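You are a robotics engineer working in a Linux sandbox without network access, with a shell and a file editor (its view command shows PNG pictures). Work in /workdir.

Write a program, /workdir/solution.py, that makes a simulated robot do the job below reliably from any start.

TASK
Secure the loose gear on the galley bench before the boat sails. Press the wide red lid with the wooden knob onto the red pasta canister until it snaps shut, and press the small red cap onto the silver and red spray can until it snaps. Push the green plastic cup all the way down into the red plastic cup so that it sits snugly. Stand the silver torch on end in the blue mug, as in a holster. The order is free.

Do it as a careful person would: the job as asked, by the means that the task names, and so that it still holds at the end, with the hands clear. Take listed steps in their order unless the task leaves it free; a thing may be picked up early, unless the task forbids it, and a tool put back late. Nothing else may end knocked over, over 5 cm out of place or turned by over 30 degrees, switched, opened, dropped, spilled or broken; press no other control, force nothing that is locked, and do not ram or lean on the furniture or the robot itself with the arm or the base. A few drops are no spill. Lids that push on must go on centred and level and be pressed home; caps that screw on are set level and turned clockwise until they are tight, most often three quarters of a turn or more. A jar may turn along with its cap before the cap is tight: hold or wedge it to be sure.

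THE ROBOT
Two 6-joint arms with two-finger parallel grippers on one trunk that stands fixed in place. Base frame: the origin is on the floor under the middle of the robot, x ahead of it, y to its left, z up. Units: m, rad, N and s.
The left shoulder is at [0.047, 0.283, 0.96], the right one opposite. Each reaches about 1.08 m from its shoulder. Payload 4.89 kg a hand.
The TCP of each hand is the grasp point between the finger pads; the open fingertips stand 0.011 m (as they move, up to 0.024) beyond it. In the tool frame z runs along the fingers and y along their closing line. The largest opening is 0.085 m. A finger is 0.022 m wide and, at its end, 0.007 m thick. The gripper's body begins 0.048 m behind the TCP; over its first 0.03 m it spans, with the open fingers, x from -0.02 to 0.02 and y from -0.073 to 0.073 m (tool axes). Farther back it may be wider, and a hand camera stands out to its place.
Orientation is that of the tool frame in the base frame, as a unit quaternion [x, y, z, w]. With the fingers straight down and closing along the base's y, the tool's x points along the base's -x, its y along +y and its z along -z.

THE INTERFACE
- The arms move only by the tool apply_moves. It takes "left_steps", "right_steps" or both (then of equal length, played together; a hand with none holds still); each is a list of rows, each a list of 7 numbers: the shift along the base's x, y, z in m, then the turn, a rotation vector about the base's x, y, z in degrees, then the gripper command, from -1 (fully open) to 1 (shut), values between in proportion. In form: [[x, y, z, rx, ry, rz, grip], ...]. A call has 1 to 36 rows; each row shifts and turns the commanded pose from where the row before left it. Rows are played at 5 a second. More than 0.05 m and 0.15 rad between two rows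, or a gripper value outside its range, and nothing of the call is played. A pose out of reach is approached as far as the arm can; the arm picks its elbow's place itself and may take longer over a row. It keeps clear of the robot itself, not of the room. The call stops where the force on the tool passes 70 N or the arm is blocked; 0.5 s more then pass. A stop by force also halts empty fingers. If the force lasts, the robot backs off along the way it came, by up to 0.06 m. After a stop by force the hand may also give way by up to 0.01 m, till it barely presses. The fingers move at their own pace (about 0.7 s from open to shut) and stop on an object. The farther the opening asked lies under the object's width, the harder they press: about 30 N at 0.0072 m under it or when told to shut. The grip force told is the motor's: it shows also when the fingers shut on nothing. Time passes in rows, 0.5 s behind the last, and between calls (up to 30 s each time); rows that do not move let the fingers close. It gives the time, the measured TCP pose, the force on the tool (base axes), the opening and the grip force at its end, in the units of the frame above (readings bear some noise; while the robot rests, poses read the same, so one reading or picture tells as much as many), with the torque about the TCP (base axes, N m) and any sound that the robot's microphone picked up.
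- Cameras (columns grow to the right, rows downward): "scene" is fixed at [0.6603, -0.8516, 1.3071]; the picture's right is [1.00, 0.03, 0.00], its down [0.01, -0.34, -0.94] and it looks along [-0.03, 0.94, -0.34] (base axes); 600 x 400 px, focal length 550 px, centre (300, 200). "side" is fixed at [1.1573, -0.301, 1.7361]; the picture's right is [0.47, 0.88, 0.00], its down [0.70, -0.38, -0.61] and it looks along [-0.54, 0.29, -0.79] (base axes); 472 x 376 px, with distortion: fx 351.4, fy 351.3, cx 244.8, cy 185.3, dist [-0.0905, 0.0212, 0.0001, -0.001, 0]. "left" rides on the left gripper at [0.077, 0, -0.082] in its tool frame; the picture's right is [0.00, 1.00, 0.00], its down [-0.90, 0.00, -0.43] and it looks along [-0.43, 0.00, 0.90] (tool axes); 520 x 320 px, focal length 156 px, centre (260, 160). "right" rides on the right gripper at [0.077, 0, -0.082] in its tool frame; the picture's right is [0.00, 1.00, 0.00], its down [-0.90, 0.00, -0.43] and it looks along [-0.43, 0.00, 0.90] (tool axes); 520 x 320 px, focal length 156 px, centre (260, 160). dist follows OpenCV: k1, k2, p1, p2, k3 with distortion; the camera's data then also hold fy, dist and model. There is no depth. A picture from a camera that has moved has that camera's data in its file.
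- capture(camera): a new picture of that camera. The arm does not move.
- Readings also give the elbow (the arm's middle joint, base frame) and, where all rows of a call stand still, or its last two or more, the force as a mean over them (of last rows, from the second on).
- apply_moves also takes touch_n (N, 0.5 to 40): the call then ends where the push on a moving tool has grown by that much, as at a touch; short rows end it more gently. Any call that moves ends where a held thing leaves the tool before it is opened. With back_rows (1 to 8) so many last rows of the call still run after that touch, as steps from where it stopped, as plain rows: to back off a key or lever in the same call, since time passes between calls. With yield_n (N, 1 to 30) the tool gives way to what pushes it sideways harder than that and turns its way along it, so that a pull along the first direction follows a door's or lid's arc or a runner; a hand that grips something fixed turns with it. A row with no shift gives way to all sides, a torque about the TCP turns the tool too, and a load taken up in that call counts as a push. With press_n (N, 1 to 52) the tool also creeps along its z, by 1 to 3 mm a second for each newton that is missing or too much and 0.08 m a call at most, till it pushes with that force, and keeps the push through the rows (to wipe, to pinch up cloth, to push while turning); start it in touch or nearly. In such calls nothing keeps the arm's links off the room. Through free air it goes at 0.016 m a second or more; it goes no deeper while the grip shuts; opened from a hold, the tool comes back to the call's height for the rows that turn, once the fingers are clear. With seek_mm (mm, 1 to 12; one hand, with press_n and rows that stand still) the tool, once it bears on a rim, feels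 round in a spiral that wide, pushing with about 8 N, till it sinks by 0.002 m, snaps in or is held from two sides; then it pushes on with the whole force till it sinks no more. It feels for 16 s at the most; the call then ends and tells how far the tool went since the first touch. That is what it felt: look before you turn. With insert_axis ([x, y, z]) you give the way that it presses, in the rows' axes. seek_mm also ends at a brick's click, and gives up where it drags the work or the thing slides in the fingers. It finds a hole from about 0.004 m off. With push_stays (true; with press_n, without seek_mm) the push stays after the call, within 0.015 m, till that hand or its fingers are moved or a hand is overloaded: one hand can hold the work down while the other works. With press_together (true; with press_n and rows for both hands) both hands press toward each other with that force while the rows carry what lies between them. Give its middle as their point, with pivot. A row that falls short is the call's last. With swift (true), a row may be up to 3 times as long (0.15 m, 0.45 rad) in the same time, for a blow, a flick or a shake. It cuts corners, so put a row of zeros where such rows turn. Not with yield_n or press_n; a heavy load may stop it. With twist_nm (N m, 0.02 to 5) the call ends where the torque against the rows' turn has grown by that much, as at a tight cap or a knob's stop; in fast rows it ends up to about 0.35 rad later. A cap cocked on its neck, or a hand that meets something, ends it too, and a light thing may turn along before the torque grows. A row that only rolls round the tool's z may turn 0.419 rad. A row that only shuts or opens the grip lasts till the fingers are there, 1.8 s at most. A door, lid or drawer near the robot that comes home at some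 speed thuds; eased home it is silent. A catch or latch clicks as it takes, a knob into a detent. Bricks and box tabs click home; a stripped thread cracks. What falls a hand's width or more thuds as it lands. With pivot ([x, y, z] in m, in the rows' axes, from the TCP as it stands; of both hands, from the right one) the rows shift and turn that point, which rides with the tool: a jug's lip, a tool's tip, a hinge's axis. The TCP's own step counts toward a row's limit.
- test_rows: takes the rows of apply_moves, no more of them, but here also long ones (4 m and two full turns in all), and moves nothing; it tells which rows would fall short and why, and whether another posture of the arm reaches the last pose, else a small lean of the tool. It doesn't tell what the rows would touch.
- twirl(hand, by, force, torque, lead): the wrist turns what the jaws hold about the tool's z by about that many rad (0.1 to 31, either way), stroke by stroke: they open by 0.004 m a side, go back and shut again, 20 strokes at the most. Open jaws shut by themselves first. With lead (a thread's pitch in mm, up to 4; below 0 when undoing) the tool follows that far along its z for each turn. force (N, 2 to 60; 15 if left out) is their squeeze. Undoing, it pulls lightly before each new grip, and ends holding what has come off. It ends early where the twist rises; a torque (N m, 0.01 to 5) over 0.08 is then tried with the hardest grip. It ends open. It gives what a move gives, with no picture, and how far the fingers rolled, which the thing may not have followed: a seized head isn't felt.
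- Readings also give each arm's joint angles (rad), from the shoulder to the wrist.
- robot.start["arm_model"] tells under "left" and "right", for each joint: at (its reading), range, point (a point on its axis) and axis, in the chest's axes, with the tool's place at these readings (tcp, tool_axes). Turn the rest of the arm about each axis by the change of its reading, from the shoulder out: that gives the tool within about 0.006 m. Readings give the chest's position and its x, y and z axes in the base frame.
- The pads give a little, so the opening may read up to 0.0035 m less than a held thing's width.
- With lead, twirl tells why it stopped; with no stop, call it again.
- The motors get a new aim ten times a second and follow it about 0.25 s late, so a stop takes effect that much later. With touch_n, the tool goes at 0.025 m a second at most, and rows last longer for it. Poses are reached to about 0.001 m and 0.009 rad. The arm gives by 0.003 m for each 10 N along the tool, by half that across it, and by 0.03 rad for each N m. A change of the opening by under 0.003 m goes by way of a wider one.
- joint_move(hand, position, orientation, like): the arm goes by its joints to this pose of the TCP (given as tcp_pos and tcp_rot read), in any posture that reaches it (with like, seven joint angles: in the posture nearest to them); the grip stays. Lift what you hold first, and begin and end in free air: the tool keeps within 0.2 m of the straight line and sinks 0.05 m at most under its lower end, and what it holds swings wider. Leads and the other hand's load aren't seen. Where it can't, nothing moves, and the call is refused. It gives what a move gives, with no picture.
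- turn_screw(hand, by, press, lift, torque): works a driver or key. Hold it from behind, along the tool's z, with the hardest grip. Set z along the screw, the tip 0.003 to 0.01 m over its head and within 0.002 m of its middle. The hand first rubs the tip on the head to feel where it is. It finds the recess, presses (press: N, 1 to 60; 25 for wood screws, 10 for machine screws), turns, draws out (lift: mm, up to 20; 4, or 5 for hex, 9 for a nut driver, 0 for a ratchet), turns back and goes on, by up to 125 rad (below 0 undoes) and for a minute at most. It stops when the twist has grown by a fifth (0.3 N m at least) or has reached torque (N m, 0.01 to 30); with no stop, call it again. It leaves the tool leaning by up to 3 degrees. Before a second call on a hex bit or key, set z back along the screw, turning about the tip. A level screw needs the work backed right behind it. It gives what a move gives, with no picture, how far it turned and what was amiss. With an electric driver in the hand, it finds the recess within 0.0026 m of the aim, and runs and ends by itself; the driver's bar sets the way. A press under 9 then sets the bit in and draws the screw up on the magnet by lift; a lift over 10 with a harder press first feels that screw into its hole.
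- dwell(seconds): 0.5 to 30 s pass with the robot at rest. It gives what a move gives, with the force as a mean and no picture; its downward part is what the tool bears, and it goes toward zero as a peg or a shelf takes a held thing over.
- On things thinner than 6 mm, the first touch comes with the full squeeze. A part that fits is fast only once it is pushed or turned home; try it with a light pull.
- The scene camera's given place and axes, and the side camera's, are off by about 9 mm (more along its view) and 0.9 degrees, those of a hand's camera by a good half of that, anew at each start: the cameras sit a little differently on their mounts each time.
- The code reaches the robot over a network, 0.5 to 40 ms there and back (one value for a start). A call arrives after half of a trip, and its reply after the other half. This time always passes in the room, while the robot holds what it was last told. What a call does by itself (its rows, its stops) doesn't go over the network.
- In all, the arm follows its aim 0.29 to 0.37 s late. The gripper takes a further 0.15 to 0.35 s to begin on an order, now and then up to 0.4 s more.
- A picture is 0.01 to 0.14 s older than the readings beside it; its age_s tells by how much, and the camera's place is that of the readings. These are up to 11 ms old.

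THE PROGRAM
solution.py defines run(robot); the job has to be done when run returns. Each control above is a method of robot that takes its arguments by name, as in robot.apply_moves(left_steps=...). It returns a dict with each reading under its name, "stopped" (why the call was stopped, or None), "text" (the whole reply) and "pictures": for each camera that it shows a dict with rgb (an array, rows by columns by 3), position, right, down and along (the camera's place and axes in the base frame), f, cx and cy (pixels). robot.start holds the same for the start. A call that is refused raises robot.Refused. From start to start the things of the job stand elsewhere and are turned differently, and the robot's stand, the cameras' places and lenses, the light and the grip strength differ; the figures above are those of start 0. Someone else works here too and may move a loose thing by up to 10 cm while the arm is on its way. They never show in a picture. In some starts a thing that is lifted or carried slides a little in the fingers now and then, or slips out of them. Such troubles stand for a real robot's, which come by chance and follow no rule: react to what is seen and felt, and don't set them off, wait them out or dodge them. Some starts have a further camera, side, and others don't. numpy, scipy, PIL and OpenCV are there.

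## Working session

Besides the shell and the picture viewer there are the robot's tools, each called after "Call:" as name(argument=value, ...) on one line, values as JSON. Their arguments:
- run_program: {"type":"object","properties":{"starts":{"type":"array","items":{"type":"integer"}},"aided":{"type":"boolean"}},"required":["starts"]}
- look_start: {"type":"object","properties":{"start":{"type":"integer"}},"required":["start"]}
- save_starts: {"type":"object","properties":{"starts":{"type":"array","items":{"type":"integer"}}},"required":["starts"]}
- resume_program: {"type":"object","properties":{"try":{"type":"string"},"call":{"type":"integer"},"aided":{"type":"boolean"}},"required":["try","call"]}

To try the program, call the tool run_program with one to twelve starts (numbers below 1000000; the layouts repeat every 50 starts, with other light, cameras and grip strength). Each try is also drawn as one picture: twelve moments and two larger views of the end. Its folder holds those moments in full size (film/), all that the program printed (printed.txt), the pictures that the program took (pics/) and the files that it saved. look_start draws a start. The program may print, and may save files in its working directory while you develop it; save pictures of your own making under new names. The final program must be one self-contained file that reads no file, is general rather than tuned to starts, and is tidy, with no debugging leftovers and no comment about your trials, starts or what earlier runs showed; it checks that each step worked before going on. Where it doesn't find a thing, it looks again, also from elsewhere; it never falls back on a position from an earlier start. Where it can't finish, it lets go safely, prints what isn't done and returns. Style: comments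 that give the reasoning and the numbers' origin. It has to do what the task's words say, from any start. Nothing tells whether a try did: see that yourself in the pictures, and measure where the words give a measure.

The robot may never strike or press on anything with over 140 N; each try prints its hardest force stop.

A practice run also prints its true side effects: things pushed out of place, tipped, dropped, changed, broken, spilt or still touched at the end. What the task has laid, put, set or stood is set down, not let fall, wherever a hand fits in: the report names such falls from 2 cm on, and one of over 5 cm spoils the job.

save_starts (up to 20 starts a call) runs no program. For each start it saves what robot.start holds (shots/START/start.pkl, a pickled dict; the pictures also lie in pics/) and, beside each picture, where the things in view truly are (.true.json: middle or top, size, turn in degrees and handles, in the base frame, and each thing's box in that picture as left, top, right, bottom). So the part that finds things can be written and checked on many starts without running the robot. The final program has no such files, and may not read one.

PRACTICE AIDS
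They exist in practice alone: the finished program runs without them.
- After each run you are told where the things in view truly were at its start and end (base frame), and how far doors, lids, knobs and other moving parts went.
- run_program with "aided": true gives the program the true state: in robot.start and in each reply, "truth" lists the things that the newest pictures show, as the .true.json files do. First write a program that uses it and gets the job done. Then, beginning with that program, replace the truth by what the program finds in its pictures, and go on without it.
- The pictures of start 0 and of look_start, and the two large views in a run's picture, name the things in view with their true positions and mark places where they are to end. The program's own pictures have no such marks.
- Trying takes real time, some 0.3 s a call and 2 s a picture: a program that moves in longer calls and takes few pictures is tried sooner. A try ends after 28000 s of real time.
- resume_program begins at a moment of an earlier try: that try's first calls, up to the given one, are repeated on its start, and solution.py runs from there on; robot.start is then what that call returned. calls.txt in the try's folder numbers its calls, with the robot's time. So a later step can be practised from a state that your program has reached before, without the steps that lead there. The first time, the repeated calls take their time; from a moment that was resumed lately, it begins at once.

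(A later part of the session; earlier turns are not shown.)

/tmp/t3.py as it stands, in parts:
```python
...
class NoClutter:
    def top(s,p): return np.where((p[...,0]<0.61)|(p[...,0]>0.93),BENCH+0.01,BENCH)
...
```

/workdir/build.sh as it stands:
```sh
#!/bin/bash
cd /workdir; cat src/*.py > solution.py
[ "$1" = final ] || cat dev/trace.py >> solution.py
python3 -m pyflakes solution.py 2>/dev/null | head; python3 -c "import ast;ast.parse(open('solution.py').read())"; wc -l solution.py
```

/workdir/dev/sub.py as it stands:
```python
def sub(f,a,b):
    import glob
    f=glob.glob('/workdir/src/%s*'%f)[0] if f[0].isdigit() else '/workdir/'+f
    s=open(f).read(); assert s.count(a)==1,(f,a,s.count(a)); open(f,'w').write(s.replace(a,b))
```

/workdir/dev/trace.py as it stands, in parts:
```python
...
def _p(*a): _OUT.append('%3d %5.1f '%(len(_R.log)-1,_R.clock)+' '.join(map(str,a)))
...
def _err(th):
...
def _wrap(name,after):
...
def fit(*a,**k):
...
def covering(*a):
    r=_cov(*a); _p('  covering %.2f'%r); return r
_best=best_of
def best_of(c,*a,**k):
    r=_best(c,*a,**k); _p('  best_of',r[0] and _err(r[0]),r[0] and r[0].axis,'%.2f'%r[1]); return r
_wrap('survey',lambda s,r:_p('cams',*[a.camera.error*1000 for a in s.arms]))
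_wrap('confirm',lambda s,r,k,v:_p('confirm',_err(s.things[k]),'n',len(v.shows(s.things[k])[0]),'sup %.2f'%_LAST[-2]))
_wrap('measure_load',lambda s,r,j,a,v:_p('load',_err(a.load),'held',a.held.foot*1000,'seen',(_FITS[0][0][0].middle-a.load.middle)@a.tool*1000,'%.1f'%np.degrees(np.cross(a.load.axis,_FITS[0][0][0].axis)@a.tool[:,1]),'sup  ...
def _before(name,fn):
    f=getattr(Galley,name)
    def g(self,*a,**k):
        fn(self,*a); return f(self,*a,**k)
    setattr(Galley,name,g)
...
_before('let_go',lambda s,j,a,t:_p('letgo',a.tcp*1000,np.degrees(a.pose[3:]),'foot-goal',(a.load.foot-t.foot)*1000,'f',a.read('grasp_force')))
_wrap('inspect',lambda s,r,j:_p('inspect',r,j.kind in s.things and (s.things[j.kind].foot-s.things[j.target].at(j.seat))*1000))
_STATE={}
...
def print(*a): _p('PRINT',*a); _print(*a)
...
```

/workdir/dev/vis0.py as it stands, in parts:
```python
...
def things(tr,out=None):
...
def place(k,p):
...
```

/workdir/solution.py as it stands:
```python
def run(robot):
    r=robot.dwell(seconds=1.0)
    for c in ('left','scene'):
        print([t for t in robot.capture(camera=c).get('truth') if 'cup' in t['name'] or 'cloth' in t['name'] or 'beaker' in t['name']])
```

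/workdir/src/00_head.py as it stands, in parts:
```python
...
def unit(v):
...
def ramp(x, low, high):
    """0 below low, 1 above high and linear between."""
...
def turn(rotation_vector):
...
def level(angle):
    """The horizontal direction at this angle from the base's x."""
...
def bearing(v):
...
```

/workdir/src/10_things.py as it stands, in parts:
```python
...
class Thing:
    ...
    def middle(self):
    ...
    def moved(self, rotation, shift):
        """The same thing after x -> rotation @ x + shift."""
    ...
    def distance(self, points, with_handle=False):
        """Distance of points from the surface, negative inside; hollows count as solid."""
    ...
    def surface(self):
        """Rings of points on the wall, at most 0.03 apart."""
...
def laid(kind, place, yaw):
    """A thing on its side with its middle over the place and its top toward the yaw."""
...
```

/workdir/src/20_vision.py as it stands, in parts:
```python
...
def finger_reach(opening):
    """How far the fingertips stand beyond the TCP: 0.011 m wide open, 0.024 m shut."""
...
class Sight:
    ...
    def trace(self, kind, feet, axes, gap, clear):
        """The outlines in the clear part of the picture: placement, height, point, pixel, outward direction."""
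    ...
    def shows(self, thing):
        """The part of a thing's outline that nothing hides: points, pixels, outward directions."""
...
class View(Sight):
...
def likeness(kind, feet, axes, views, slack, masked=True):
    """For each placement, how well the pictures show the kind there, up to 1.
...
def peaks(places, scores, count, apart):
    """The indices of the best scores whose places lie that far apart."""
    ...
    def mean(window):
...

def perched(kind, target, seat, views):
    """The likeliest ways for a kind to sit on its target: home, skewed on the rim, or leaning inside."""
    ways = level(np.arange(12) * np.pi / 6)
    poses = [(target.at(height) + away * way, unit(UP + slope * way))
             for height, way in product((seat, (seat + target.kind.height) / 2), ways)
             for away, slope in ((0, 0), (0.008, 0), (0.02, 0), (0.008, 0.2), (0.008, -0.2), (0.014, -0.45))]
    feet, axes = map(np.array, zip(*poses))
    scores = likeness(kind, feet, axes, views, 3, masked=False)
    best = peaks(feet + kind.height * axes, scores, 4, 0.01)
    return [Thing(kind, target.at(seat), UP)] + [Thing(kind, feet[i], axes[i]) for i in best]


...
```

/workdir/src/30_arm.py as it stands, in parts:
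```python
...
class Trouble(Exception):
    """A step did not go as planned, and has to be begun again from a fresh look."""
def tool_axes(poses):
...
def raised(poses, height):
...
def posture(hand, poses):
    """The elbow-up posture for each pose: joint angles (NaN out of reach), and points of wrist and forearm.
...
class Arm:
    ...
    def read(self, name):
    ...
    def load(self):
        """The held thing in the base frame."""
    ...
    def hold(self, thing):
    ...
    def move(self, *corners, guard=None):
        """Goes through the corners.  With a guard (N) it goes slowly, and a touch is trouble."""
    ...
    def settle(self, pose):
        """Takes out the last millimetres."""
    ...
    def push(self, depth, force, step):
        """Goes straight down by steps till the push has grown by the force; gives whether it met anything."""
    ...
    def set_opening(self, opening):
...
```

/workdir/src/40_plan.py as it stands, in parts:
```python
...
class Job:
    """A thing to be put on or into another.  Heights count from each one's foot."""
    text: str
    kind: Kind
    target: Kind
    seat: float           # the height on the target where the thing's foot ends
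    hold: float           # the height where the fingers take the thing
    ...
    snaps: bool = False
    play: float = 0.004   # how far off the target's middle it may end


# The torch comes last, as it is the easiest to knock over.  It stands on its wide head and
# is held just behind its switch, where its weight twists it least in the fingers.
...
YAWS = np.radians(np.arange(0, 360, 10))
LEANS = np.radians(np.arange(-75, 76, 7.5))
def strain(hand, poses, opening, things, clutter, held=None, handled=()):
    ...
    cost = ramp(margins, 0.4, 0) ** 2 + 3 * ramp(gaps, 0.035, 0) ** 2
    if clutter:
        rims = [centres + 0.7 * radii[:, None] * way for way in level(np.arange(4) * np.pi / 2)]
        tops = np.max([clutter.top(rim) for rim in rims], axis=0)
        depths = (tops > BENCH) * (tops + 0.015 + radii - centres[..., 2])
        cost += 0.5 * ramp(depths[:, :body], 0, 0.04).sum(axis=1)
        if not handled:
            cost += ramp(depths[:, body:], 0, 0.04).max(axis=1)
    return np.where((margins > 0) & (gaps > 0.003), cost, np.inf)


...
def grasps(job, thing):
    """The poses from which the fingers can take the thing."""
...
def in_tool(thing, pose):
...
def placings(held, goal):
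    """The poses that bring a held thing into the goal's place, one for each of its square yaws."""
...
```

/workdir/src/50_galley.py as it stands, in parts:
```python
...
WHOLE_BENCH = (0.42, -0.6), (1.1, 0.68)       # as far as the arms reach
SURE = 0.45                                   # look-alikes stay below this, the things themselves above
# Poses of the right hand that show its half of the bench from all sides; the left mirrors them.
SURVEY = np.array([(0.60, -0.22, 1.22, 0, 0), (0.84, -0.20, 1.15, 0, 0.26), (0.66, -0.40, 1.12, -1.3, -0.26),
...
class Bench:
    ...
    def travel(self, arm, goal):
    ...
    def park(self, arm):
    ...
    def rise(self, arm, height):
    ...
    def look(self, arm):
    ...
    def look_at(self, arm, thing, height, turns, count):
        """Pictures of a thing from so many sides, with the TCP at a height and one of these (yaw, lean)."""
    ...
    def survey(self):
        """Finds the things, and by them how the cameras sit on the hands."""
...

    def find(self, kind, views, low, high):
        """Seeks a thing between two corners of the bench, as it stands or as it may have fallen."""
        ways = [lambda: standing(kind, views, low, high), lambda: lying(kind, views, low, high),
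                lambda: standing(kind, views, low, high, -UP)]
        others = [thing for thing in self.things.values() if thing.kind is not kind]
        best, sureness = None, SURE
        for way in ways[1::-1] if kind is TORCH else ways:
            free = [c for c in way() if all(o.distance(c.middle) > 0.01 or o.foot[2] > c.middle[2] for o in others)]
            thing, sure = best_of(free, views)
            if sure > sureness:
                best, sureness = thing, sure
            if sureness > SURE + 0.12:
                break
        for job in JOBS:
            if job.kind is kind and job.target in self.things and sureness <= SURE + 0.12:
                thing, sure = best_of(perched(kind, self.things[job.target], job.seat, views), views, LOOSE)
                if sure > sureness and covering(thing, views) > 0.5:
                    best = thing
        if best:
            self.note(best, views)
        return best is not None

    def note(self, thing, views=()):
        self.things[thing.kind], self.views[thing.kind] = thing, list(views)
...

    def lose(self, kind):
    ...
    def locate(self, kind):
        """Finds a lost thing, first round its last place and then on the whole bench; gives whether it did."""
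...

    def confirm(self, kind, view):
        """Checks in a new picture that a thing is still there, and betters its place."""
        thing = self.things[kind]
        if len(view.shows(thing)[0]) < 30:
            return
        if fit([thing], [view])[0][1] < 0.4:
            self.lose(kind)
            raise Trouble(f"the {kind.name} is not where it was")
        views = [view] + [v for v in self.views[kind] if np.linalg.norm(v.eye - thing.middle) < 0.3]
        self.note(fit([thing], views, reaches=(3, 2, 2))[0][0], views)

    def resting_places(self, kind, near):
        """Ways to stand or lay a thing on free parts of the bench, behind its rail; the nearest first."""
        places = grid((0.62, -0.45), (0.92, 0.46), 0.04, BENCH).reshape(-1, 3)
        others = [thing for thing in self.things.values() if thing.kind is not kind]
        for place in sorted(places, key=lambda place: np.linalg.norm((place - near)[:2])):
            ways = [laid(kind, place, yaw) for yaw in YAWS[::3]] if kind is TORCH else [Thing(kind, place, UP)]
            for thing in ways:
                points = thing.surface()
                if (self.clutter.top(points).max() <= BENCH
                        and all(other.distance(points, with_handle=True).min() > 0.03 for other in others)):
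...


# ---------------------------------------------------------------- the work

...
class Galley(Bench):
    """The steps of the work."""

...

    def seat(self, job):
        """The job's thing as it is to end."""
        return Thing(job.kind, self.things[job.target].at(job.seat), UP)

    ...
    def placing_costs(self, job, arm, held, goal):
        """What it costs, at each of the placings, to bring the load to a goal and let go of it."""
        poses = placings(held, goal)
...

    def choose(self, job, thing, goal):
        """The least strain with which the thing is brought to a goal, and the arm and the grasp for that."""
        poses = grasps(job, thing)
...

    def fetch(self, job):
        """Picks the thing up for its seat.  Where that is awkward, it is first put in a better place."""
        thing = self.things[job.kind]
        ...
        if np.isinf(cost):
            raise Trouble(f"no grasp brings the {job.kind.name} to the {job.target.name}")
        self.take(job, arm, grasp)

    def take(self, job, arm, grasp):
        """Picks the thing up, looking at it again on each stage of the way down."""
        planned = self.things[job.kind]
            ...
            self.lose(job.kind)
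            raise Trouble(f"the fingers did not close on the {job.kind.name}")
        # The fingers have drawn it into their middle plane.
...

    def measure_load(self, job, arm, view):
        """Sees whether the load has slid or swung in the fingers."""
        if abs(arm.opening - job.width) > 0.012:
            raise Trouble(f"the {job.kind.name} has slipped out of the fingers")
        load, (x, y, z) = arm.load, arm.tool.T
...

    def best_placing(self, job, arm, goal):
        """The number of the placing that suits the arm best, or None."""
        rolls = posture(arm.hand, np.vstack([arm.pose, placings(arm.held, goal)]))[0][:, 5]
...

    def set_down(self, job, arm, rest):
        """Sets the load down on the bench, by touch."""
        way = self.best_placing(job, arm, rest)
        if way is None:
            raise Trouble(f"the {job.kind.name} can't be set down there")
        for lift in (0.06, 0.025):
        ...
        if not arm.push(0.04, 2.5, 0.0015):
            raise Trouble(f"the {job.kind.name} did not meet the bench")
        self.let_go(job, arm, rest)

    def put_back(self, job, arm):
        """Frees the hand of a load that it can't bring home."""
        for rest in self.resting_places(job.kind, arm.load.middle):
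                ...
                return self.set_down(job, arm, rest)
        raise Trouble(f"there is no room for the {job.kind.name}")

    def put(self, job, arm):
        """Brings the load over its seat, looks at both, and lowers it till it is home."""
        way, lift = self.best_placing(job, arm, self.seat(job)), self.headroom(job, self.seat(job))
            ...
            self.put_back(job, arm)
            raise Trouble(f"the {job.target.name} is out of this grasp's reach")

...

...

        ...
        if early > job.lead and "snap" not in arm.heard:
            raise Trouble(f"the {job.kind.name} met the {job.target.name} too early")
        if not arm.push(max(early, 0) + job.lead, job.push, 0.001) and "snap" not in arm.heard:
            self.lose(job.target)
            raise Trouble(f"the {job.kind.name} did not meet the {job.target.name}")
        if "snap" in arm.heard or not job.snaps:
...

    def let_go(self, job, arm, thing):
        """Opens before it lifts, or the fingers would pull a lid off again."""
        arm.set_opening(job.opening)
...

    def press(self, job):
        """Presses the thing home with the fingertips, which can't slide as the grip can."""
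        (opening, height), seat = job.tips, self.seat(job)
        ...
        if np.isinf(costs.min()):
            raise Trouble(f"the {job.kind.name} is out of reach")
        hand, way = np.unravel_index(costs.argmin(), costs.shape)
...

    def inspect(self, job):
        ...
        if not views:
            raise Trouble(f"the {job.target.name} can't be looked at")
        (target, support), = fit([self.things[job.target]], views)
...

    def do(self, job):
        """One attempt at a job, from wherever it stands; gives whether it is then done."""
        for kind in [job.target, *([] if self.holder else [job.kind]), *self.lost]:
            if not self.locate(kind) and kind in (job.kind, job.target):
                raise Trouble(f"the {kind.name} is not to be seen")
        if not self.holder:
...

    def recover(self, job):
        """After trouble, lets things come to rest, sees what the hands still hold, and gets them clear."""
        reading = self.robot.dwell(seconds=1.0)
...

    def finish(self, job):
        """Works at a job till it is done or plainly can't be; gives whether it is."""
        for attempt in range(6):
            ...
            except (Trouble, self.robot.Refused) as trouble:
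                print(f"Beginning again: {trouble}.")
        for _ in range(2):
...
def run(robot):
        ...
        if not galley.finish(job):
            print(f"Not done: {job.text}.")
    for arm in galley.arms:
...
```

```bash
cd /workdir && cp -r src /tmp/src_before_rewrite && python3 - <<'E'
exec(open('/workdir/dev/sub.py').read())
# ---- vision
sub('20','''    ways = level(np.arange(12) * np.pi / 6)
    poses = [(target.at(height) + away * way, unit(UP + slope * way))
             for height, way in product((seat, (seat + target.kind.height) / 2), ways)
             for away, slope in ((0, 0), (0.008, 0), (0.02, 0), (0.008, 0.2), (0.008, -0.2), (0.014, -0.45))]
    feet, axes = map(np.array, zip(*poses))
    scores = likeness(kind, feet, axes, views, 3, masked=False)
    best = peaks(feet + kind.height * axes, scores, 4, 0.01)
    return [Thing(kind, target.at(seat), UP)] + [Thing(kind, feet[i], axes[i]) for i in best]
''','''    skews = [(0, 0), (0.008, 0), (0.02, 0), (0, 0.1), (0.008, 0.2), (0.008, -0.2), (0.014, -0.45)]
    poses = [Thing(kind, target.at(height) + away * way, unit(UP + slope * way))
             for height, way, (away, slope) in product(np.arange(seat, target.kind.height + 0.004, 0.007),
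                                                       level(np.arange(12) * np.pi / 6), skews)]
    return poses[:1] + likeliest(poses, views)
''')
sub('20','''def perched(kind, target, seat, views):''','''def likeliest(poses, views):
    """Of many poses of one thing, a few unlike ones that the pictures show best."""
    kind, feet, axes = poses[0].kind, np.array([p.foot for p in poses]), np.array([p.axis for p in poses])
    scores = likeness(kind, feet, axes, views, 3, masked=False)
    return [poses[i] for i in peaks(np.c_[feet, feet + kind.height * axes], scores, 4, 0.012)]


def perched(kind, target, seat, views):''')
# ---- plan
sub('40','''    if clutter:
        rims = [centres + 0.7 * radii[:, None] * way for way in level(np.arange(4) * np.pi / 2)]
        tops = np.max([clutter.top(rim) for rim in rims], axis=0)
        depths = (tops > BENCH) * (tops + 0.015 + radii - centres[..., 2])
        cost += 0.5 * ramp(depths[:, :body], 0, 0.04).sum(axis=1)
        if not handled:
            cost += ramp(depths[:, body:], 0, 0.04).max(axis=1)
''','''    if clutter:
        spread = np.where(np.arange(len(radii)) < body, 0.7 * radii, radii + 0.01)[:, None]
        tops = np.array([clutter.top(centres + spread * way) for way in level(np.arange(4) * np.pi / 2)])
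        sunk = ramp((tops > BENCH) * (tops + 0.015 + radii - centres[..., 2]), 0, 0.04)
        cost += 0.5 * sunk[..., :body].max(axis=0).sum(axis=1)
        # A thing must be taken where it is, but the fingers can choose its freer sides.
        cost += 2 * sunk[..., body:body + 6].mean(axis=(0, 2)) if handled else sunk[..., body:].max(axis=(0, 2))
''')
s=open('src/40_plan.py').read()
a=s.index('# The torch comes last'); b=s.index('YAWS = ')
s=s[:a]+'''# The torch stands on its wide head, and is held just behind its switch, where its weight
# twists it least in the fingers.
JOBS = [
    Job("press the wide lid onto the pasta canister", LID, CANISTER, seat=0.1215, hold=0.038, width=0.021,
        room=0.0115, opening=0.06, push=15, lead=0.008, tips=(0.045, 0.023), snaps=True),
    Job("press the cap onto the spray can", CAP, CAN, seat=0.13, hold=0.026, width=0.066,
        room=0.02, opening=FULL_OPENING, push=22, lead=0.008, tips=(0.01, 0.046), snaps=True),
    Job("stand the torch in the mug", TORCH, MUG, seat=0.004, hold=0.106, width=0.028,
        room=0.022, opening=0.07, push=2.5, lead=0.03),
    Job("push the green cup into the red cup", GREEN_CUP, RED_CUP, seat=0.0445, hold=0.092, width=0.0735,
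        room=0.03, opening=FULL_OPENING, push=12, lead=0.052, tips=(0.066, 0.1)),
]
'''+s[b:]
s=s.replace('''    play: float = 0.004   # how far off the target's middle it may end
''','')
open('src/40_plan.py','w').write(s)

# ---- bench
sub('50','''SURE = 0.45                                   # look-alikes stay below this, the things themselves above
''','''LIKELY, SURE = 0.35, 0.5                      # worth a closer look; not reached by any look-alike
''')
s=open('src/50_galley.py').read()
a=s.index('    def find(self'); b=s.index('    def note(self')
s=s[:a]+'''    def find(self, kind, views, low, high):
        """Seeks a thing between two corners of the bench: as it is kept, fallen over, or on its target."""
        others = [thing for thing in self.things.values() if thing.kind is not kind]
        job = next((job for job in JOBS if job.kind is kind), None)
        ways = [standing, lying] if job else [standing]
        best, sureness = None, LIKELY
        for way in ways[::-1] if kind is TORCH else ways:
            for candidate in way(kind, views, low, high) if sureness < SURE else ():
                if all(other.distance(candidate.middle) > 0.01 or other.foot[2] > candidate.middle[2] for other in others):
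                    thing, sure = best_of([candidate], views)
                    if thing and self.clutter:            # what was there all along is a look-alike
                        sure -= 0.25 * np.mean(self.clutter.top(thing.surface()) > BENCH + 0.02)
                    if sure > sureness:
                        best, sureness = thing, sure
        if job and job.target in self.things and sureness < SURE:
            thing, sure = best_of(perched(kind, self.things[job.target], job.seat, views), views, LOOSE)
            if sure > sureness and covering(thing, views) > 0.5:
                best = thing
        if best:
            self.note(best, views)
        return best is not None

'''+s[b:]
a=s.index('    def confirm(self'); b=s.index('    def resting_places(self')
s=s[:a]+'''    def confirm(self, kind, view):
        """Checks in a new picture that a thing is still there, and betters its place."""
        thing = self.things[kind]
        if len(view.shows(thing)[0]) < 30:
            return
        views = [view] + [v for v in self.views[kind] if np.linalg.norm(v.eye - thing.middle) < 0.3]
        if abs(thing.axis[2]) < 0.2:
            # A lying thing's long sides fit just as well when it is shifted along them or turned round.
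            poses = [laid(kind, thing.middle + shift * thing.axis, bearing(thing.axis) + flip)
                     for shift, flip in product(np.arange(-0.06, 0.061, 0.005), (0, np.pi))]
            thing = best_of([thing, *likeliest(poses, [view])], [view])[0] or thing
        if fit([thing], [view])[0][1] < 0.4:
            self.lose(kind)
            raise Trouble(f"the {kind.name} is not where it was")
        # Older pictures help only if the thing has not been moved since.
        (thing, _), = fit([thing], [view])
        views = [v for v in views if v is view or fit([thing], [v], 0 * ON_BENCH, reaches=(2,))[0][1] > 0.4]
        self.note(fit([thing], views, reaches=(3, 2, 2))[0][0], views)

'''+s[b:]
a=s.index('# ---------------------------------------------------------------- the work')
open('src/50_bench.py','w').write(s[:a])
open('src/60_galley.py','w').write(s[a:])
import os; os.remove('src/50_galley.py')
E
cat > src/60_galley.py <<'E'
# ---------------------------------------------------------------- the work

EASY = 1.5                # a plan with less strain is not worth a regrasp


class Galley(Bench):
    """The steps of the work."""

    def __init__(self, robot):
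        super().__init__(robot)
        self.home = set()             # the jobs whose thing was heard or felt to go home
        self.presses = 0              # how often the thing in hand was pressed since it was put on
        self.failed = []              # the grasps that met something on the way in, or came up empty

    def seat(self, job):
        """The job's thing as it is to end."""
        return Thing(job.kind, self.things[job.target].at(job.seat), UP)

    def on_target(self, job, thing):
        """Whether the thing's foot is on or in the target."""
        if job.target not in self.things:
            return False
        offset = thing.foot - self.seat(job).foot
        return np.linalg.norm(offset[:2]) < 0.03 and -0.015 < offset[2] < job.target.height - job.seat + 0.015

    def headroom(self, job, goal):
        """How far above its goal a load is clear, even if it slides as far as it can and still be held."""
        rim = job.target.height - job.seat if self.on_target(job, goal) else 0
        return rim + max(0.025, job.kind.height - job.hold)

    def placing_costs(self, job, arm, held, goal):
        """What it costs, at each of the placings, to bring the load to a goal and let go of it."""
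        poses = placings(held, goal)
        handled = [goal] + ([self.things[job.target]] if self.on_target(job, goal) else [])
        costs = sum(share * self.costs(arm, raised(poses, lift), job.opening, held, handled)
                    for share, lift in ((1, 0), (0.5, self.headroom(job, goal))))
        # Leaning the other way, the camera sees less of what lies below the load.
        return costs + 0.3 * poses[:, 4] ** 2 + 0.3 * ramp(-poses[:, 4], 0.3, 1.0) * goal.upright

    def choose(self, job, thing, goal):
        """The least strain with which the thing is brought to a goal, and the arm and the grasp for that."""
        poses = grasps(job, thing)
        bias = 0.3 * poses[:, 4] ** 2
        for failed in self.failed:    # shun its closing line and its lean
            if np.linalg.norm(failed[:3] - thing.at(job.hold)) < 0.04:
                bias += np.cos(poses[:, 3] - failed[3]) ** 2 * np.cos(poses[:, 4] - failed[4]) ** 4
        options = [(np.inf, None, None)]
        for arm in self.arms:
            taking = sum(share * self.costs(arm, raised(poses, lift), job.opening, handled=[thing])
                         for share, lift in ((1, 0), (0.3, 0.05), (0.3, 0.11)))
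            taking += bias + 0.02 * np.abs(np.nan_to_num(posture(arm.hand, poses)[0][:, 5]))
            putting = {}              # it depends only on how the thing lies in the fingers
            for pose, cost in zip(poses[np.isfinite(taking)], taking[np.isfinite(taking)]):
                held = in_tool(thing, pose)
                key = tuple(np.round(held.axis[::2], 2))
                if key not in putting:
                    putting[key] = self.placing_costs(job, arm, held, goal).min()
                options.append((cost + putting[key], arm, pose))
        return min(options, key=lambda option: option[0])

    def fetch(self, job):
        """Picks the thing up for its seat.  Where that is awkward, it is first put in a better place."""
        thing = self.things[job.kind]
        cost, arm, grasp = self.choose(job, thing, self.seat(job))
        detour, least = None, cost - 0.5
        for rest in islice(self.resting_places(job.kind, thing.middle), 60):
            if cost < EASY or least < EASY:
                break
            onward = self.choose(job, rest, self.seat(job))[0]
            there, *how = self.choose(job, thing, rest) if onward < least else [np.inf]
            if there + onward < least:
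                detour, least = (*how, rest), there + onward
        if detour:
            arm, grasp, rest = detour
            self.take(job, arm, grasp)
            self.set_down(job, arm, rest)
            cost, arm, grasp = self.choose(job, rest, self.seat(job))
        if np.isinf(cost):
            raise Trouble(f"no grasp brings the {job.kind.name} to the {job.target.name}")
        self.take(job, arm, grasp)

    def take(self, job, arm, grasp):
        """Picks the thing up, looking at it again on each stage of the way down."""
        planned = self.things[job.kind]
        clear = planned.surface()[:, 2].max() - grasp[2] + 0.026      # the fingertips are then above it
        self.failed.append(grasp)     # till it has proved good
        arm.set_opening(job.opening)
        self.travel(arm, raised(grasp, clear + 0.07))
        for lift in (clear + 0.012, 0, 0):
            self.confirm(job.kind, self.look(arm))
            thing, pose = self.things[job.kind], grasp.copy()
            pose[:3] += thing.at(job.hold) - planned.at(job.hold)
            pose[3] += np.cross(planned.axis, thing.axis)[2]
            if np.linalg.norm((pose - grasp)[:3]) > 0.025 or thing.axis @ planned.axis < 0.95:
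                self.failed.pop()
                raise Trouble(f"the {job.kind.name} needs another grasp")
            if np.linalg.norm(raised(pose, lift)[:3] - arm.tcp) > 0.001:
                arm.move(raised(pose, lift), guard=4)
        arm.set_opening(0)
        if abs(arm.opening - job.width) > 0.006:
            self.lose(job.kind)
            raise Trouble(f"the fingers did not close on the {job.kind.name}")
        self.failed.pop()
        self.home.discard(job)
        self.presses = 0
        # The fingers have drawn it into their middle plane.
        arm.hold(self.things.pop(job.kind))
        arm.held = Thing(job.kind, arm.held.foot * [1, 0, 1], unit(arm.held.axis * [1, 0, 1]))
        self.rise(arm, arm.tcp[2] + self.headroom(job, planned))
        self.measure_load(job, arm, self.look(arm))

    def measure_load(self, job, arm, view):
        """Sees whether the load has slid or swung in the fingers."""
        if abs(arm.opening - job.width) > 0.012:
            raise Trouble(f"the {job.kind.name} has slipped out of the fingers")
        load, (x, y, z) = arm.load, arm.tool.T
        # Between the pads it can only swing about the closing line and slide across it, mostly down.
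        freedom = block_diag([0.004 * x, 0.001 * y, 0.004 * z], [0.01 * x, 0.06 * y, 0.01 * z])
        swings = [turn(angle * y) for angle in np.radians(np.arange(-42, 43, 6))]
        slides = [aside * np.cross(y, UP) - down * UP
                  for aside, down in product((-0.008, 0, 0.008), np.arange(-0.015, 0.066, 0.005))]
        poses = [load.moved(swing, arm.tcp - swing @ arm.tcp + slide) for swing, slide in product(swings, slides)]
        seen, sure = best_of([load], [view], freedom)
        other, surer = best_of(likeliest(poses, [view]), [view], freedom)
        if surer > sure + 0.08:
            seen, sure = other, surer
        # The grasp itself tells the place better than one picture does, unless that differs by over 4 mm.
        if sure > LIKELY and max(np.linalg.norm(seen.at(h) - load.at(h)) for h in (0, job.kind.height)) > 0.004:
            arm.hold(seen)

    def best_placing(self, job, arm, goal):
        """The number of the placing that suits the arm best, or None."""
        rolls = posture(arm.hand, np.vstack([arm.pose, placings(arm.held, goal)]))[0][:, 5]
        costs = self.placing_costs(job, arm, arm.held, goal) + 0.02 * np.abs(np.nan_to_num(rolls[1:] - rolls[0]))
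        return costs.argmin() if np.isfinite(costs.min()) else None

    def set_down(self, job, arm, rest):
        """Sets the load down on the bench, by touch."""
        way = self.best_placing(job, arm, rest)
        if way is None:
            raise Trouble(f"the {job.kind.name} can't be set down there")
        for lift in (0.06, 0.025):
            self.travel(arm, raised(placings(arm.held, rest)[way], lift))
            self.measure_load(job, arm, self.look(arm))
        if not arm.push(0.04, 2.5, 0.0015):
            raise Trouble(f"the {job.kind.name} did not meet the bench")
        self.let_go(job, arm, rest)

    def put_back(self, job, arm):
        """Frees the hand of a load that it can't bring home."""
        for rest in self.resting_places(job.kind, arm.load.middle):
            if self.best_placing(job, arm, rest) is not None:
                return self.set_down(job, arm, rest)
        raise Trouble(f"there is no room for the {job.kind.name}")

    def put(self, job, arm):
        """Brings the load over its seat, looks at both, and lowers it till it is home."""
        way, lift = self.best_placing(job, arm, self.seat(job)), self.headroom(job, self.seat(job))
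        if way is None:
            self.put_back(job, arm)
            raise Trouble(f"the {job.target.name} is out of this grasp's reach")

        def above(height):
            return raised(placings(arm.held, self.seat(job))[way], height)

        # Right above the target the load hides it, so look from beside it first.
        for view in self.look_at(arm, self.things[job.target], above(lift + 0.01)[2], [above(0)[3:]], 1):
            self.measure_load(job, arm, view)
            self.confirm(job.target, view)
        self.travel(arm, above(lift))
        view = self.look(arm)
        self.measure_load(job, arm, view)
        self.confirm(job.target, view)

        over_rim = job.target.height - job.seat + 0.01
        arm.settle(above(lift))
        arm.settle(above(over_rim))
        arm.heard = ""
        arm.push(over_rim - 0.005, 4, 0.004)              # gently, to 5 mm above the seat
        early = arm.tcp[2] - above(0)[2]
        if early > job.lead and "snap" not in arm.heard:
            raise Trouble(f"the {job.kind.name} met the {job.target.name} too early")
        if not arm.push(max(early, 0) + 0.012, job.push, 0.001) and "snap" not in arm.heard:
            self.lose(job.target)
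            raise Trouble(f"the {job.kind.name} did not meet the {job.target.name}")
        if "snap" in arm.heard if job.snaps else arm.tcp[2] < above(0.002)[2]:
            self.home.add(job)
        self.let_go(job, arm, self.seat(job))

    def let_go(self, job, arm, thing):
        """Opens before it lifts, or the fingers would pull a lid off again."""
        arm.set_opening(job.opening)
        arm.held = None
        self.note(thing)
        self.rise(arm, max(thing.surface()[:, 2].max(), arm.tcp[2]) + 0.05)

    def press(self, job):
        """Presses the thing home with the fingertips, which can't slide as the grip can."""
        (opening, height), seat = job.tips, self.seat(job)
        poses = np.array([(*seat.at(height), yaw, lean) for yaw, lean in product(YAWS, LEANS)])
        tool = tool_axes(poses)
        # Leaning fingers meet it with their lower corners.
        poses[:, :3] -= finger_reach(opening) * tool[..., 2] + 0.011 * np.sign(poses[:, 4:].round(3)) * tool[..., 0]
        costs = np.array([self.costs(arm, poses, opening, handled=[seat, self.things[job.target]])
                          + 2 * poses[:, 4] ** 2 - 0.02 * np.cos(poses[:, 3] - arm.pose[3])
                          + 0.1 * np.linalg.norm(arm.tcp - seat.foot) for arm in self.arms])
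        if np.isinf(costs.min()):
            raise Trouble(f"the {job.kind.name} is out of reach")
        hand, way = np.unravel_index(costs.argmin(), costs.shape)
        arm, pose = self.arms[hand], poses[way]
        clear = self.things[job.kind].surface()[:, 2].max() - seat.at(height)[2] + 0.015
        arm.set_opening(opening)
        self.travel(arm, raised(pose, clear + 0.03))
        arm.settle(raised(pose, clear))
        arm.heard = ""
        self.presses += 1
        arm.push(clear + 0.004, 3, 0.003)
        met = arm.push(arm.tcp[2] - pose[2] + 0.012, job.push + 5 * self.presses, 0.001)
        if met and ("snap" in arm.heard or arm.tcp[2] < pose[2] + 0.002):
            self.home.add(job)
        self.rise(arm, pose[2] + clear + 0.025)

    def inspect(self, job):
        """Looks from two sides at the target, and at how the thing sits on it."""
        seat = self.seat(job)
        arm = min(self.arms, key=lambda arm: np.linalg.norm(arm.tcp - seat.foot))
        views = self.look_at(arm, seat, seat.at(job.kind.height)[2] + 0.05, [arm.pose[3:], (0, 0), (0, 0.45)], 2)
        if not views:
            raise Trouble(f"the {job.target.name} can't be looked at")
        (target, support), = fit([self.things[job.target]], views)
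        if support > 0.4:
            self.note(target, views)
        thing, sure = best_of(perched(job.kind, self.things[job.target], job.seat, views), views, LOOSE)
        if sure < 0.25 or covering(thing, views) < 0.5:
            self.lose(job.kind)
            if support <= 0.4:
                self.lose(job.target)
            raise Trouble(f"the {job.kind.name} is not on the {job.target.name}")
        self.note(thing, views)

    def sits(self, job, aside, high, tilt):
        """Whether the thing, as last seen, is within these bounds of its seat."""
        if job.kind not in self.things:
            return False
        thing = self.things[job.kind]
        offset = thing.foot - self.seat(job).foot
        return np.linalg.norm(offset[:2]) < aside and -0.015 < offset[2] < high and thing.axis[2] > np.cos(tilt)

    def done(self, job):
        """The torch may stand anywhere on the mug's floor; the others must be home by ear or touch, and look it."""
        return job in self.home and self.sits(job, 0.007, 0.005, 0.1) if job.tips else self.sits(job, 0.03, 0.015, 0.5)

    def do(self, job):
        """One attempt at a job, from wherever it stands; gives whether it is then done."""
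        if self.clutter is None:
            self.survey()
        for kind in [job.target, *([] if self.holder else [job.kind]), *self.lost]:
            if not self.locate(kind) and kind in (job.kind, job.target):
                raise Trouble(f"the {kind.name} is not to be seen")
        # What its target already guides needs only a press.  A lid that this doesn't help is put on anew.
        guided = job.tips and self.sits(job, 0.008, job.lead + 0.004, 0.2) and not (job.snaps and self.presses > 1)
        if not guided and not self.done(job):
            if not self.holder:
                self.fetch(job)
            self.put(job, self.holder)
            self.inspect(job)
        elif not self.done(job):
            self.press(job)
            self.inspect(job)
        return self.done(job)

    def recover(self, job):
        """After trouble, lets things come to rest, sees what the hands still hold, and gets them clear."""
        reading = self.robot.dwell(seconds=1.0)
        for arm in self.arms:
            arm.reading = reading
            if arm.held and abs(arm.opening - job.width) > 0.012:
                self.lost[job.kind], arm.held = arm.load.middle, None
            if arm.held is None and arm.grip > 0.9:
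                arm.set_opening(job.opening)
            self.rise(arm, arm.safe_height)

    def finish(self, job):
        """Works at a job till it is done or plainly can't be; gives whether it is."""
        self.presses = 0
        for attempt in range(8):
            try:
                if attempt:
                    self.recover(job)
                if self.do(job):
                    return True
            except (Trouble, self.robot.Refused) as trouble:
                print(f"Beginning again: {trouble}.")
        for _ in range(2):
            with suppress(Trouble, self.robot.Refused):
                self.recover(job)
                if self.holder:
                    self.put_back(job, self.holder)
        if self.holder:               # as a last resort, lower it onto whatever lies below
            arm = self.holder
            with suppress(Trouble, self.robot.Refused):
                arm.push(arm.tcp[2] - BENCH, 2.5, 0.005)
                self.let_go(job, arm, arm.load)
            arm.held = None
        return False


def run(robot):
    galley = Galley(robot)
    for job in JOBS:
        if not galley.finish(job):
            print(f"Not done: {job.text}.")
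    for arm in galley.arms:
        with suppress(Trouble, robot.Refused):            # the hands are clear of the work already
            galley.park(arm)
E
python3 - <<'E'
s=open('/workdir/dev/trace.py').read()
s=s.replace("""_wrap('inspect',lambda s,r,j:_p('inspect',r,""","""_wrap('inspect',lambda s,r,j:_p('inspect',s.done(j),""")
s=s.replace("""_best=best_of
def best_of(c,*a,**k):
    r=_best(c,*a,**k); _p('  best_of',r[0] and _err(r[0]),r[0] and r[0].axis,'%.2f'%r[1]); return r
""","""_best=best_of; _BEST=[]
def best_of(c,*a,**k):
    import sys
    r=_best(c,*a,**k); who=sys._getframe(1).f_code.co_name; _BEST.append(r)
    if who=='inspect' or who=='find' and r[1]>.33: _p(' ',who,r[0] and _err(r[0]),r[0] and r[0].axis,'%.2f'%r[1])
    return r
""")
a=s.index("_wrap('confirm'"); b=s.index("def _before")
s=s[:a]+"""_wrap('confirm',lambda s,r,k,v:_p('confirm',_err(s.things[k]),'n',len(v.shows(s.things[k])[0]),'sup %.2f'%_LAST[-1]))
def _ml(s,r,j,a,v):
    (t,u),(t2,u2)=_BEST[-2:]
    _p('load',_err(a.load),'held',a.held.foot*1000,'seen',t and (t.middle-a.load.middle)@a.tool*1000,'%.2f alt %.2f'%(u,u2),t2 and (t2.middle-a.load.middle)@a.tool*1000,'w',a.opening)
_wrap('measure_load',_ml)
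"""+s[b:]
open('/workdir/dev/trace.py','w').write(s)
E
./build.sh; python3 /tmp/t3.py 2>&1 | cut -c1-150
```

```text
1439 solution.py
 0 | missing | torch r 158 -45 > 0 48 0.2 4 3s
 1 | missing | torch r 151 -37 > 0 55 0.3 4 3s
 2 | torch l 96 -37 > 340 55 0.3 4 4s
 3 | torch r 170 -37 > 350 55 0.3 4 3s
 4 | missing  2s
 5 | torch r 130 -37 > 340 55 0.3 5 4s
 6 | missing | torch l 42 -45 > 330 48 0.2 4 3s
 7 | torch r 75 -7 > 90 -7 0.1 4 r 90 -29 > 330 63 0.4 4 6s
 8 | missing | torch r -179 -37 > 50 55 0.3 4 3s
 9 | missing | torch r -168 -37 > 350 55 0.3 5 3s
10 | missing | torch l 58 -22 > 320 70 0.5 4 3s
11 | torch l -87 -37 > 330 55 0.3 4 4s
12 | missing | missing | torch l -78 -45 > 340 48 0.2 4 2s
13 | missing | torch l -4 -37 > 330 55 0.3 5 2s
14 | torch r 84 0 > 299 0 0.2 5 r 119 -22 > 340 70 0.5 5 5s
15 | torch r 169 -37 > 10 55 0.3 5 3s
16 | torch r 54 -22 > 350 70 0.5 4 4s
17 | missing | torch l -42 7 > 90 7 0.0 4 l 90 -45 > 340 48 0.2 4 5s
18 | torch l -65 -37 > 350 55 0.3 5 5s
19 | missing | missing | torch r 113 -37 > 0 55 0.3 4 2s
20 | torch l -32 -45 > 330 48 0.2 4 4s
21 | torch r 72 7 > -90 7 0.0 4 l -90 -37 > 330 55 0.3 4 6s
22 | torch l -140 -37 > 330 55 0.3 4 4s
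23 | missing | torch l 65 -29 > 340 63 0.4 4 3s
24 | missing | torch r 91 7 > -90 7 0.0 5 l -90 -22 > 340 70 0.5 4 5s
25 | missing | torch r 328 7 > 320 -85 1.1 5 2s
26 | torch r 51 -37 > 340 55 0.3 5 3s
27 | missing | missing  1s
28 | missing | missing | torch l -178 -37 > 340 55 0.3 4 2s
29 | torch l -88 -37 > 330 55 0.3 5 3s
30 | missing | torch r 148 -37 > 330 55 0.3 4 2s
31 | torch r 108 -37 > 0 55 0.3 4 4s
32 | missing | missing | torch l -121 0 > 29 0 0.0 4 l 29 -22 > 350 70 0.5 4 3s
33 | missing | torch r 111 -29 > 40 63 0.4 4 2s
34 | torch r 111 -37 > 330 55 0.3 4 2s
35 | missing | missing | torch l 272 -7 > 210 -7 0.0 4 l 29 -37 > 350 55 0.3 5 2s
36 | missing | torch r 143 -37 > 340 55 0.3 4 2s
37 | torch r 172 -37 > 340 55 0.3 4 3s
38 | torch l 9 -45 > 340 48 0.2 4 4s
39 | torch l -63 -37 > 320 55 0.3 4 2s
40 | torch l 299 -14 > 270 -14 0.0 4 r 270 14 > 310 -78 0.9 4 4s
41 | torch l -107 -37 > 320 55 0.3 4 3s
42 | torch l 18 -22 > 320 70 0.5 4 3s
43 | torch l -104 -22 > 340 70 0.5 4 4s
44 | torch r 91 -22 > 270 -22 0.1 5 r 90 -22 > 340 70 0.5 4 7s
45 | missing | torch l 92 -37 > 350 55 0.3 5 3s
46 | torch l 93 -22 > 330 70 0.5 5 3s
47 | torch l -105 -37 > 330 55 0.3 4 3s
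48 | missing | torch r 54 -22 > 350 70 0.5 4 2s
49 | missing | missing | torch l -16 -37 > 340 55 0.3 4 1s
```

```bash
cd /workdir && ls && wc -l src/*.py solution.py && cat src/00_head.py src/10_things.py
```

```text
build.sh
crop.py
dev
exp.sh
hand.py
mont.py
pics
runs
shots
show.py
solution.py
src
start0
summ.py
tr.sh
v
    53 src/00_head.py
   122 src/10_things.py
   354 src/20_vision.py
   176 src/30_arm.py
   141 src/40_plan.py
   195 src/50_bench.py
   315 src/60_galley.py
  1439 solution.py
  2795 total
"""Secure the loose gear on the galley bench: two snap lids, two cups and a torch.

Every thing of the job is a solid of revolution of known profile.  The hand
cameras find the things by their outlines, and the same outlines calibrate the
cameras' mounts.  Each step then chooses a hand and a grasp that reach and keep
clear, looks again on the way in, measures the thing in the fingers, sets it
down by touch and presses it home.

Units are m, rad and N; places are in the base frame.
"""
from contextlib import suppress
from dataclasses import dataclass
from itertools import islice, product

import cv2
import numpy as np
from scipy import ndimage
from scipy.linalg import block_diag
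from scipy.spatial.transform import Rotation

BENCH = 0.86                      # height of the bench top
FULL_OPENING = 0.085
UP = np.array([0.0, 0.0, 1.0])
HANDS = ("left", "right")


def unit(v):
    return v / np.maximum(np.linalg.norm(v, axis=-1, keepdims=True), 1e-9)


def dot(a, b):
    return np.sum(a * b, axis=-1)


def ramp(x, low, high):
    """0 below low, 1 above high and linear between."""
    return np.clip((x - low) / (high - low), 0.0, 1.0)


def turn(rotation_vector):
    return Rotation.from_rotvec(rotation_vector).as_matrix()


def level(angle):
    """The horizontal direction at this angle from the base's x."""
    angle = np.asarray(angle, float)
    return np.stack([np.cos(angle), np.sin(angle), np.zeros_like(angle)], axis=-1)


def bearing(v):
    return np.arctan2(v[1], v[0])


# ---------------------------------------------------------------- the things

class Kind:
    """A solid of revolution.  All its measures are given in mm and kept in m.

    The profile lists (height, radius) from the foot up.  The outline borders on the colour
    up to the height painted.  creases are the profile's corners that show as a line whenever
    they face the camera.  A handle stands out that far, on any side.
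    """

    def __init__(self, name, profile, colour, painted=1000, creases=(), handle=0):
        self.name, self.colour, self.creases = name, colour, creases
        self.painted, self.handle = painted / 1000, handle / 1000
        self.z, self.r = np.array(profile, float).T / 1000
        self.height, self.radius = self.z[-1], self.r.max()
        # Outward normals (axial, radial) of the foot, each band of the wall and the top.
        walls = unit(np.c_[-np.diff(self.r), np.diff(self.z)])
        self.normals = np.vstack([[-1, 0], walls, [1, 0]])


# The profiles are the things' own measures, as their outlines give them from close by.
CUP_PROFILE = [(0, 26), (4, 28.7), (100, 36.4)]
CANISTER = Kind("pasta canister", [(0, 51), (2, 52.8), (135, 52.5)], "red", painted=134, creases=(2,))
LID = Kind("canister lid", [(0, 54.7), (14, 54.8), (19, 50), (26, 5), (32, 5), (35, 9.5), (39, 10.5), (43, 7)],
           "red", painted=20)
CAN = Kind("spray can", [(0, 32), (125.5, 31.9), (138, 26.6), (146, 16), (150, 15.7), (150.1, 8), (161, 7.7)],
           "silver", painted=0, creases=(1, 4))
CAP = Kind("spray can cap", [(0, 31.7), (41, 31.8), (46, 28)], "red")
RED_CUP = Kind("red cup", CUP_PROFILE, "red", creases=(2,))
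GREEN_CUP = Kind("green cup", CUP_PROFILE, "green", creases=(2,))
MUG = Kind("blue mug", [(0, 37), (5, 40), (78, 42.4)], "blue", painted=77, creases=(2,), handle=33)
TORCH = Kind("torch", [(0, 21.5), (40, 21.5), (62, 14), (166, 14)], "silver", painted=0)


@dataclass
class Thing:
    kind: Kind
    foot: np.ndarray      # middle of the foot (of the torch: of its lens)
    axis: np.ndarray      # unit vector from the foot to the top

    def at(self, height):
        return self.foot + height * self.axis

    @property
    def middle(self):
        return self.at(self.kind.height / 2)

    @property
    def upright(self):
        return self.axis[2] > 0.9

    def moved(self, rotation, shift):
        """The same thing after x -> rotation @ x + shift."""
        return Thing(self.kind, rotation @ self.foot + shift, rotation @ self.axis)

    def distance(self, points, with_handle=False):
        """Distance of points from the surface, negative inside; hollows count as solid."""
        offset = points - self.foot
        z = offset @ self.axis
        radial = np.sqrt(np.maximum(dot(offset, offset) - z * z, 0.0))
        beside = radial - np.interp(z, self.kind.z, self.kind.r) - with_handle * self.kind.handle
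        beyond = np.maximum(-z, z - self.kind.height)
        return np.hypot(np.maximum(beside, 0), np.maximum(beyond, 0)) + np.minimum(np.maximum(beside, beyond), 0)

    def surface(self):
        """Rings of points on the wall, at most 0.03 apart."""
        heights = np.linspace(0, self.kind.height, 2 + int(self.kind.height / 0.03))
        ring = level(np.arange(12) * np.pi / 6) @ Rotation.align_vectors([self.axis], [UP])[0].as_matrix().T
        return np.vstack([self.at(h) + np.interp(h, self.kind.z, self.kind.r) * ring for h in heights])


def laid(kind, place, yaw):
    """A thing on its side with its middle over the place and its top toward the yaw."""
    # It rests on the line that touches its profile on both sides of its middle.
    slopes = np.linspace(-0.15, 0.15, 61)
    heights = np.max(kind.r - slopes[:, None] * (kind.z - kind.height / 2), axis=1)
    axis = unit(level(yaw) + slopes[heights.argmin()] * UP)
    return Thing(kind, np.append(place[:2], BENCH + heights.min()) - kind.height / 2 * axis, axis)


def outline(kind, feet, axes, eye, gap):
    """The outlines that an eye sees of many placements of a kind, a point about every gap.

    Gives, for each point: the placement's index, the point's height on the thing, the point,
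    and the outward normal of the plane through the eye and the outline there.
    """
    to_eye = eye - feet
    above = dot(to_eye, axes)[:, None]
    toward = to_eye - above * axes
    away = np.maximum(np.linalg.norm(toward, axis=1), 1e-6)[:, None]
    toward = toward / away
    parts = []      # height, radius, angle from the eye's side, tangent (axial, radial, round), shown

    # A corner of the profile is on the outline where only one of its two faces is seen.
    # Tangents run counterclockwise as the eye sees them.
    for i, (z, r) in enumerate(zip(kind.z, kind.r)):
        lower, upper = kind.normals[i], kind.normals[i + 1]
        if lower[1] * upper[0] - lower[0] * upper[1] < 0:
            continue                                     # a groove hides behind its faces
        count = max(4, int(2 * np.pi * r / gap))
        phi = (np.arange(count) + 0.5) * 2 * np.pi / count
        sees_lower, sees_upper = (n[1] * (away * np.cos(phi) - r) + n[0] * (above - z) > 0 for n in (lower, upper))
        shown = (sees_lower != sees_upper) | (sees_lower & (i in kind.creases))
        parts.append((z, r, phi, 0.0, 0.0, np.where(sees_lower, -1.0, 1.0), shown))
    # A band of the wall is on the outline along the two lines where the sight grazes it.
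    for i, (nz, nr) in enumerate(kind.normals[1:-1]):
        dz, dr = kind.z[i + 1] - kind.z[i], kind.r[i + 1] - kind.r[i]
        count = int(round(dz / gap))
        share = (np.arange(count) + 0.5) / max(count, 1)
        cosine = (kind.r[i] - nz * (above - kind.z[i]) / nr) / away
        for side in (1, -1):
            parts.append((kind.z[i] + share * dz, kind.r[i] + share * dr, side * np.arccos(np.clip(cosine, -1, 1)),
                          side * dz, side * dr, 0.0, np.abs(cosine) < 1))
    *columns, shown = (np.concatenate(c, axis=1) for c in zip(*(np.broadcast_arrays(*p) for p in parts)))
    which = np.nonzero(shown)[0]
    z, r, phi, axial, radial, around = (column[shown][:, None] for column in columns)
    axis, toward, beside = axes[which], toward[which], np.cross(axes, toward)[which]
    cos, sin = np.cos(phi), np.sin(phi)
    outward = cos * toward + sin * beside
    points = feet[which] + z * axis + r * outward
    tangents = axial * axis + radial * outward + around * (cos * beside - sin * toward)
    return which, z[:, 0], points, np.cross(points - eye, tangents)
```

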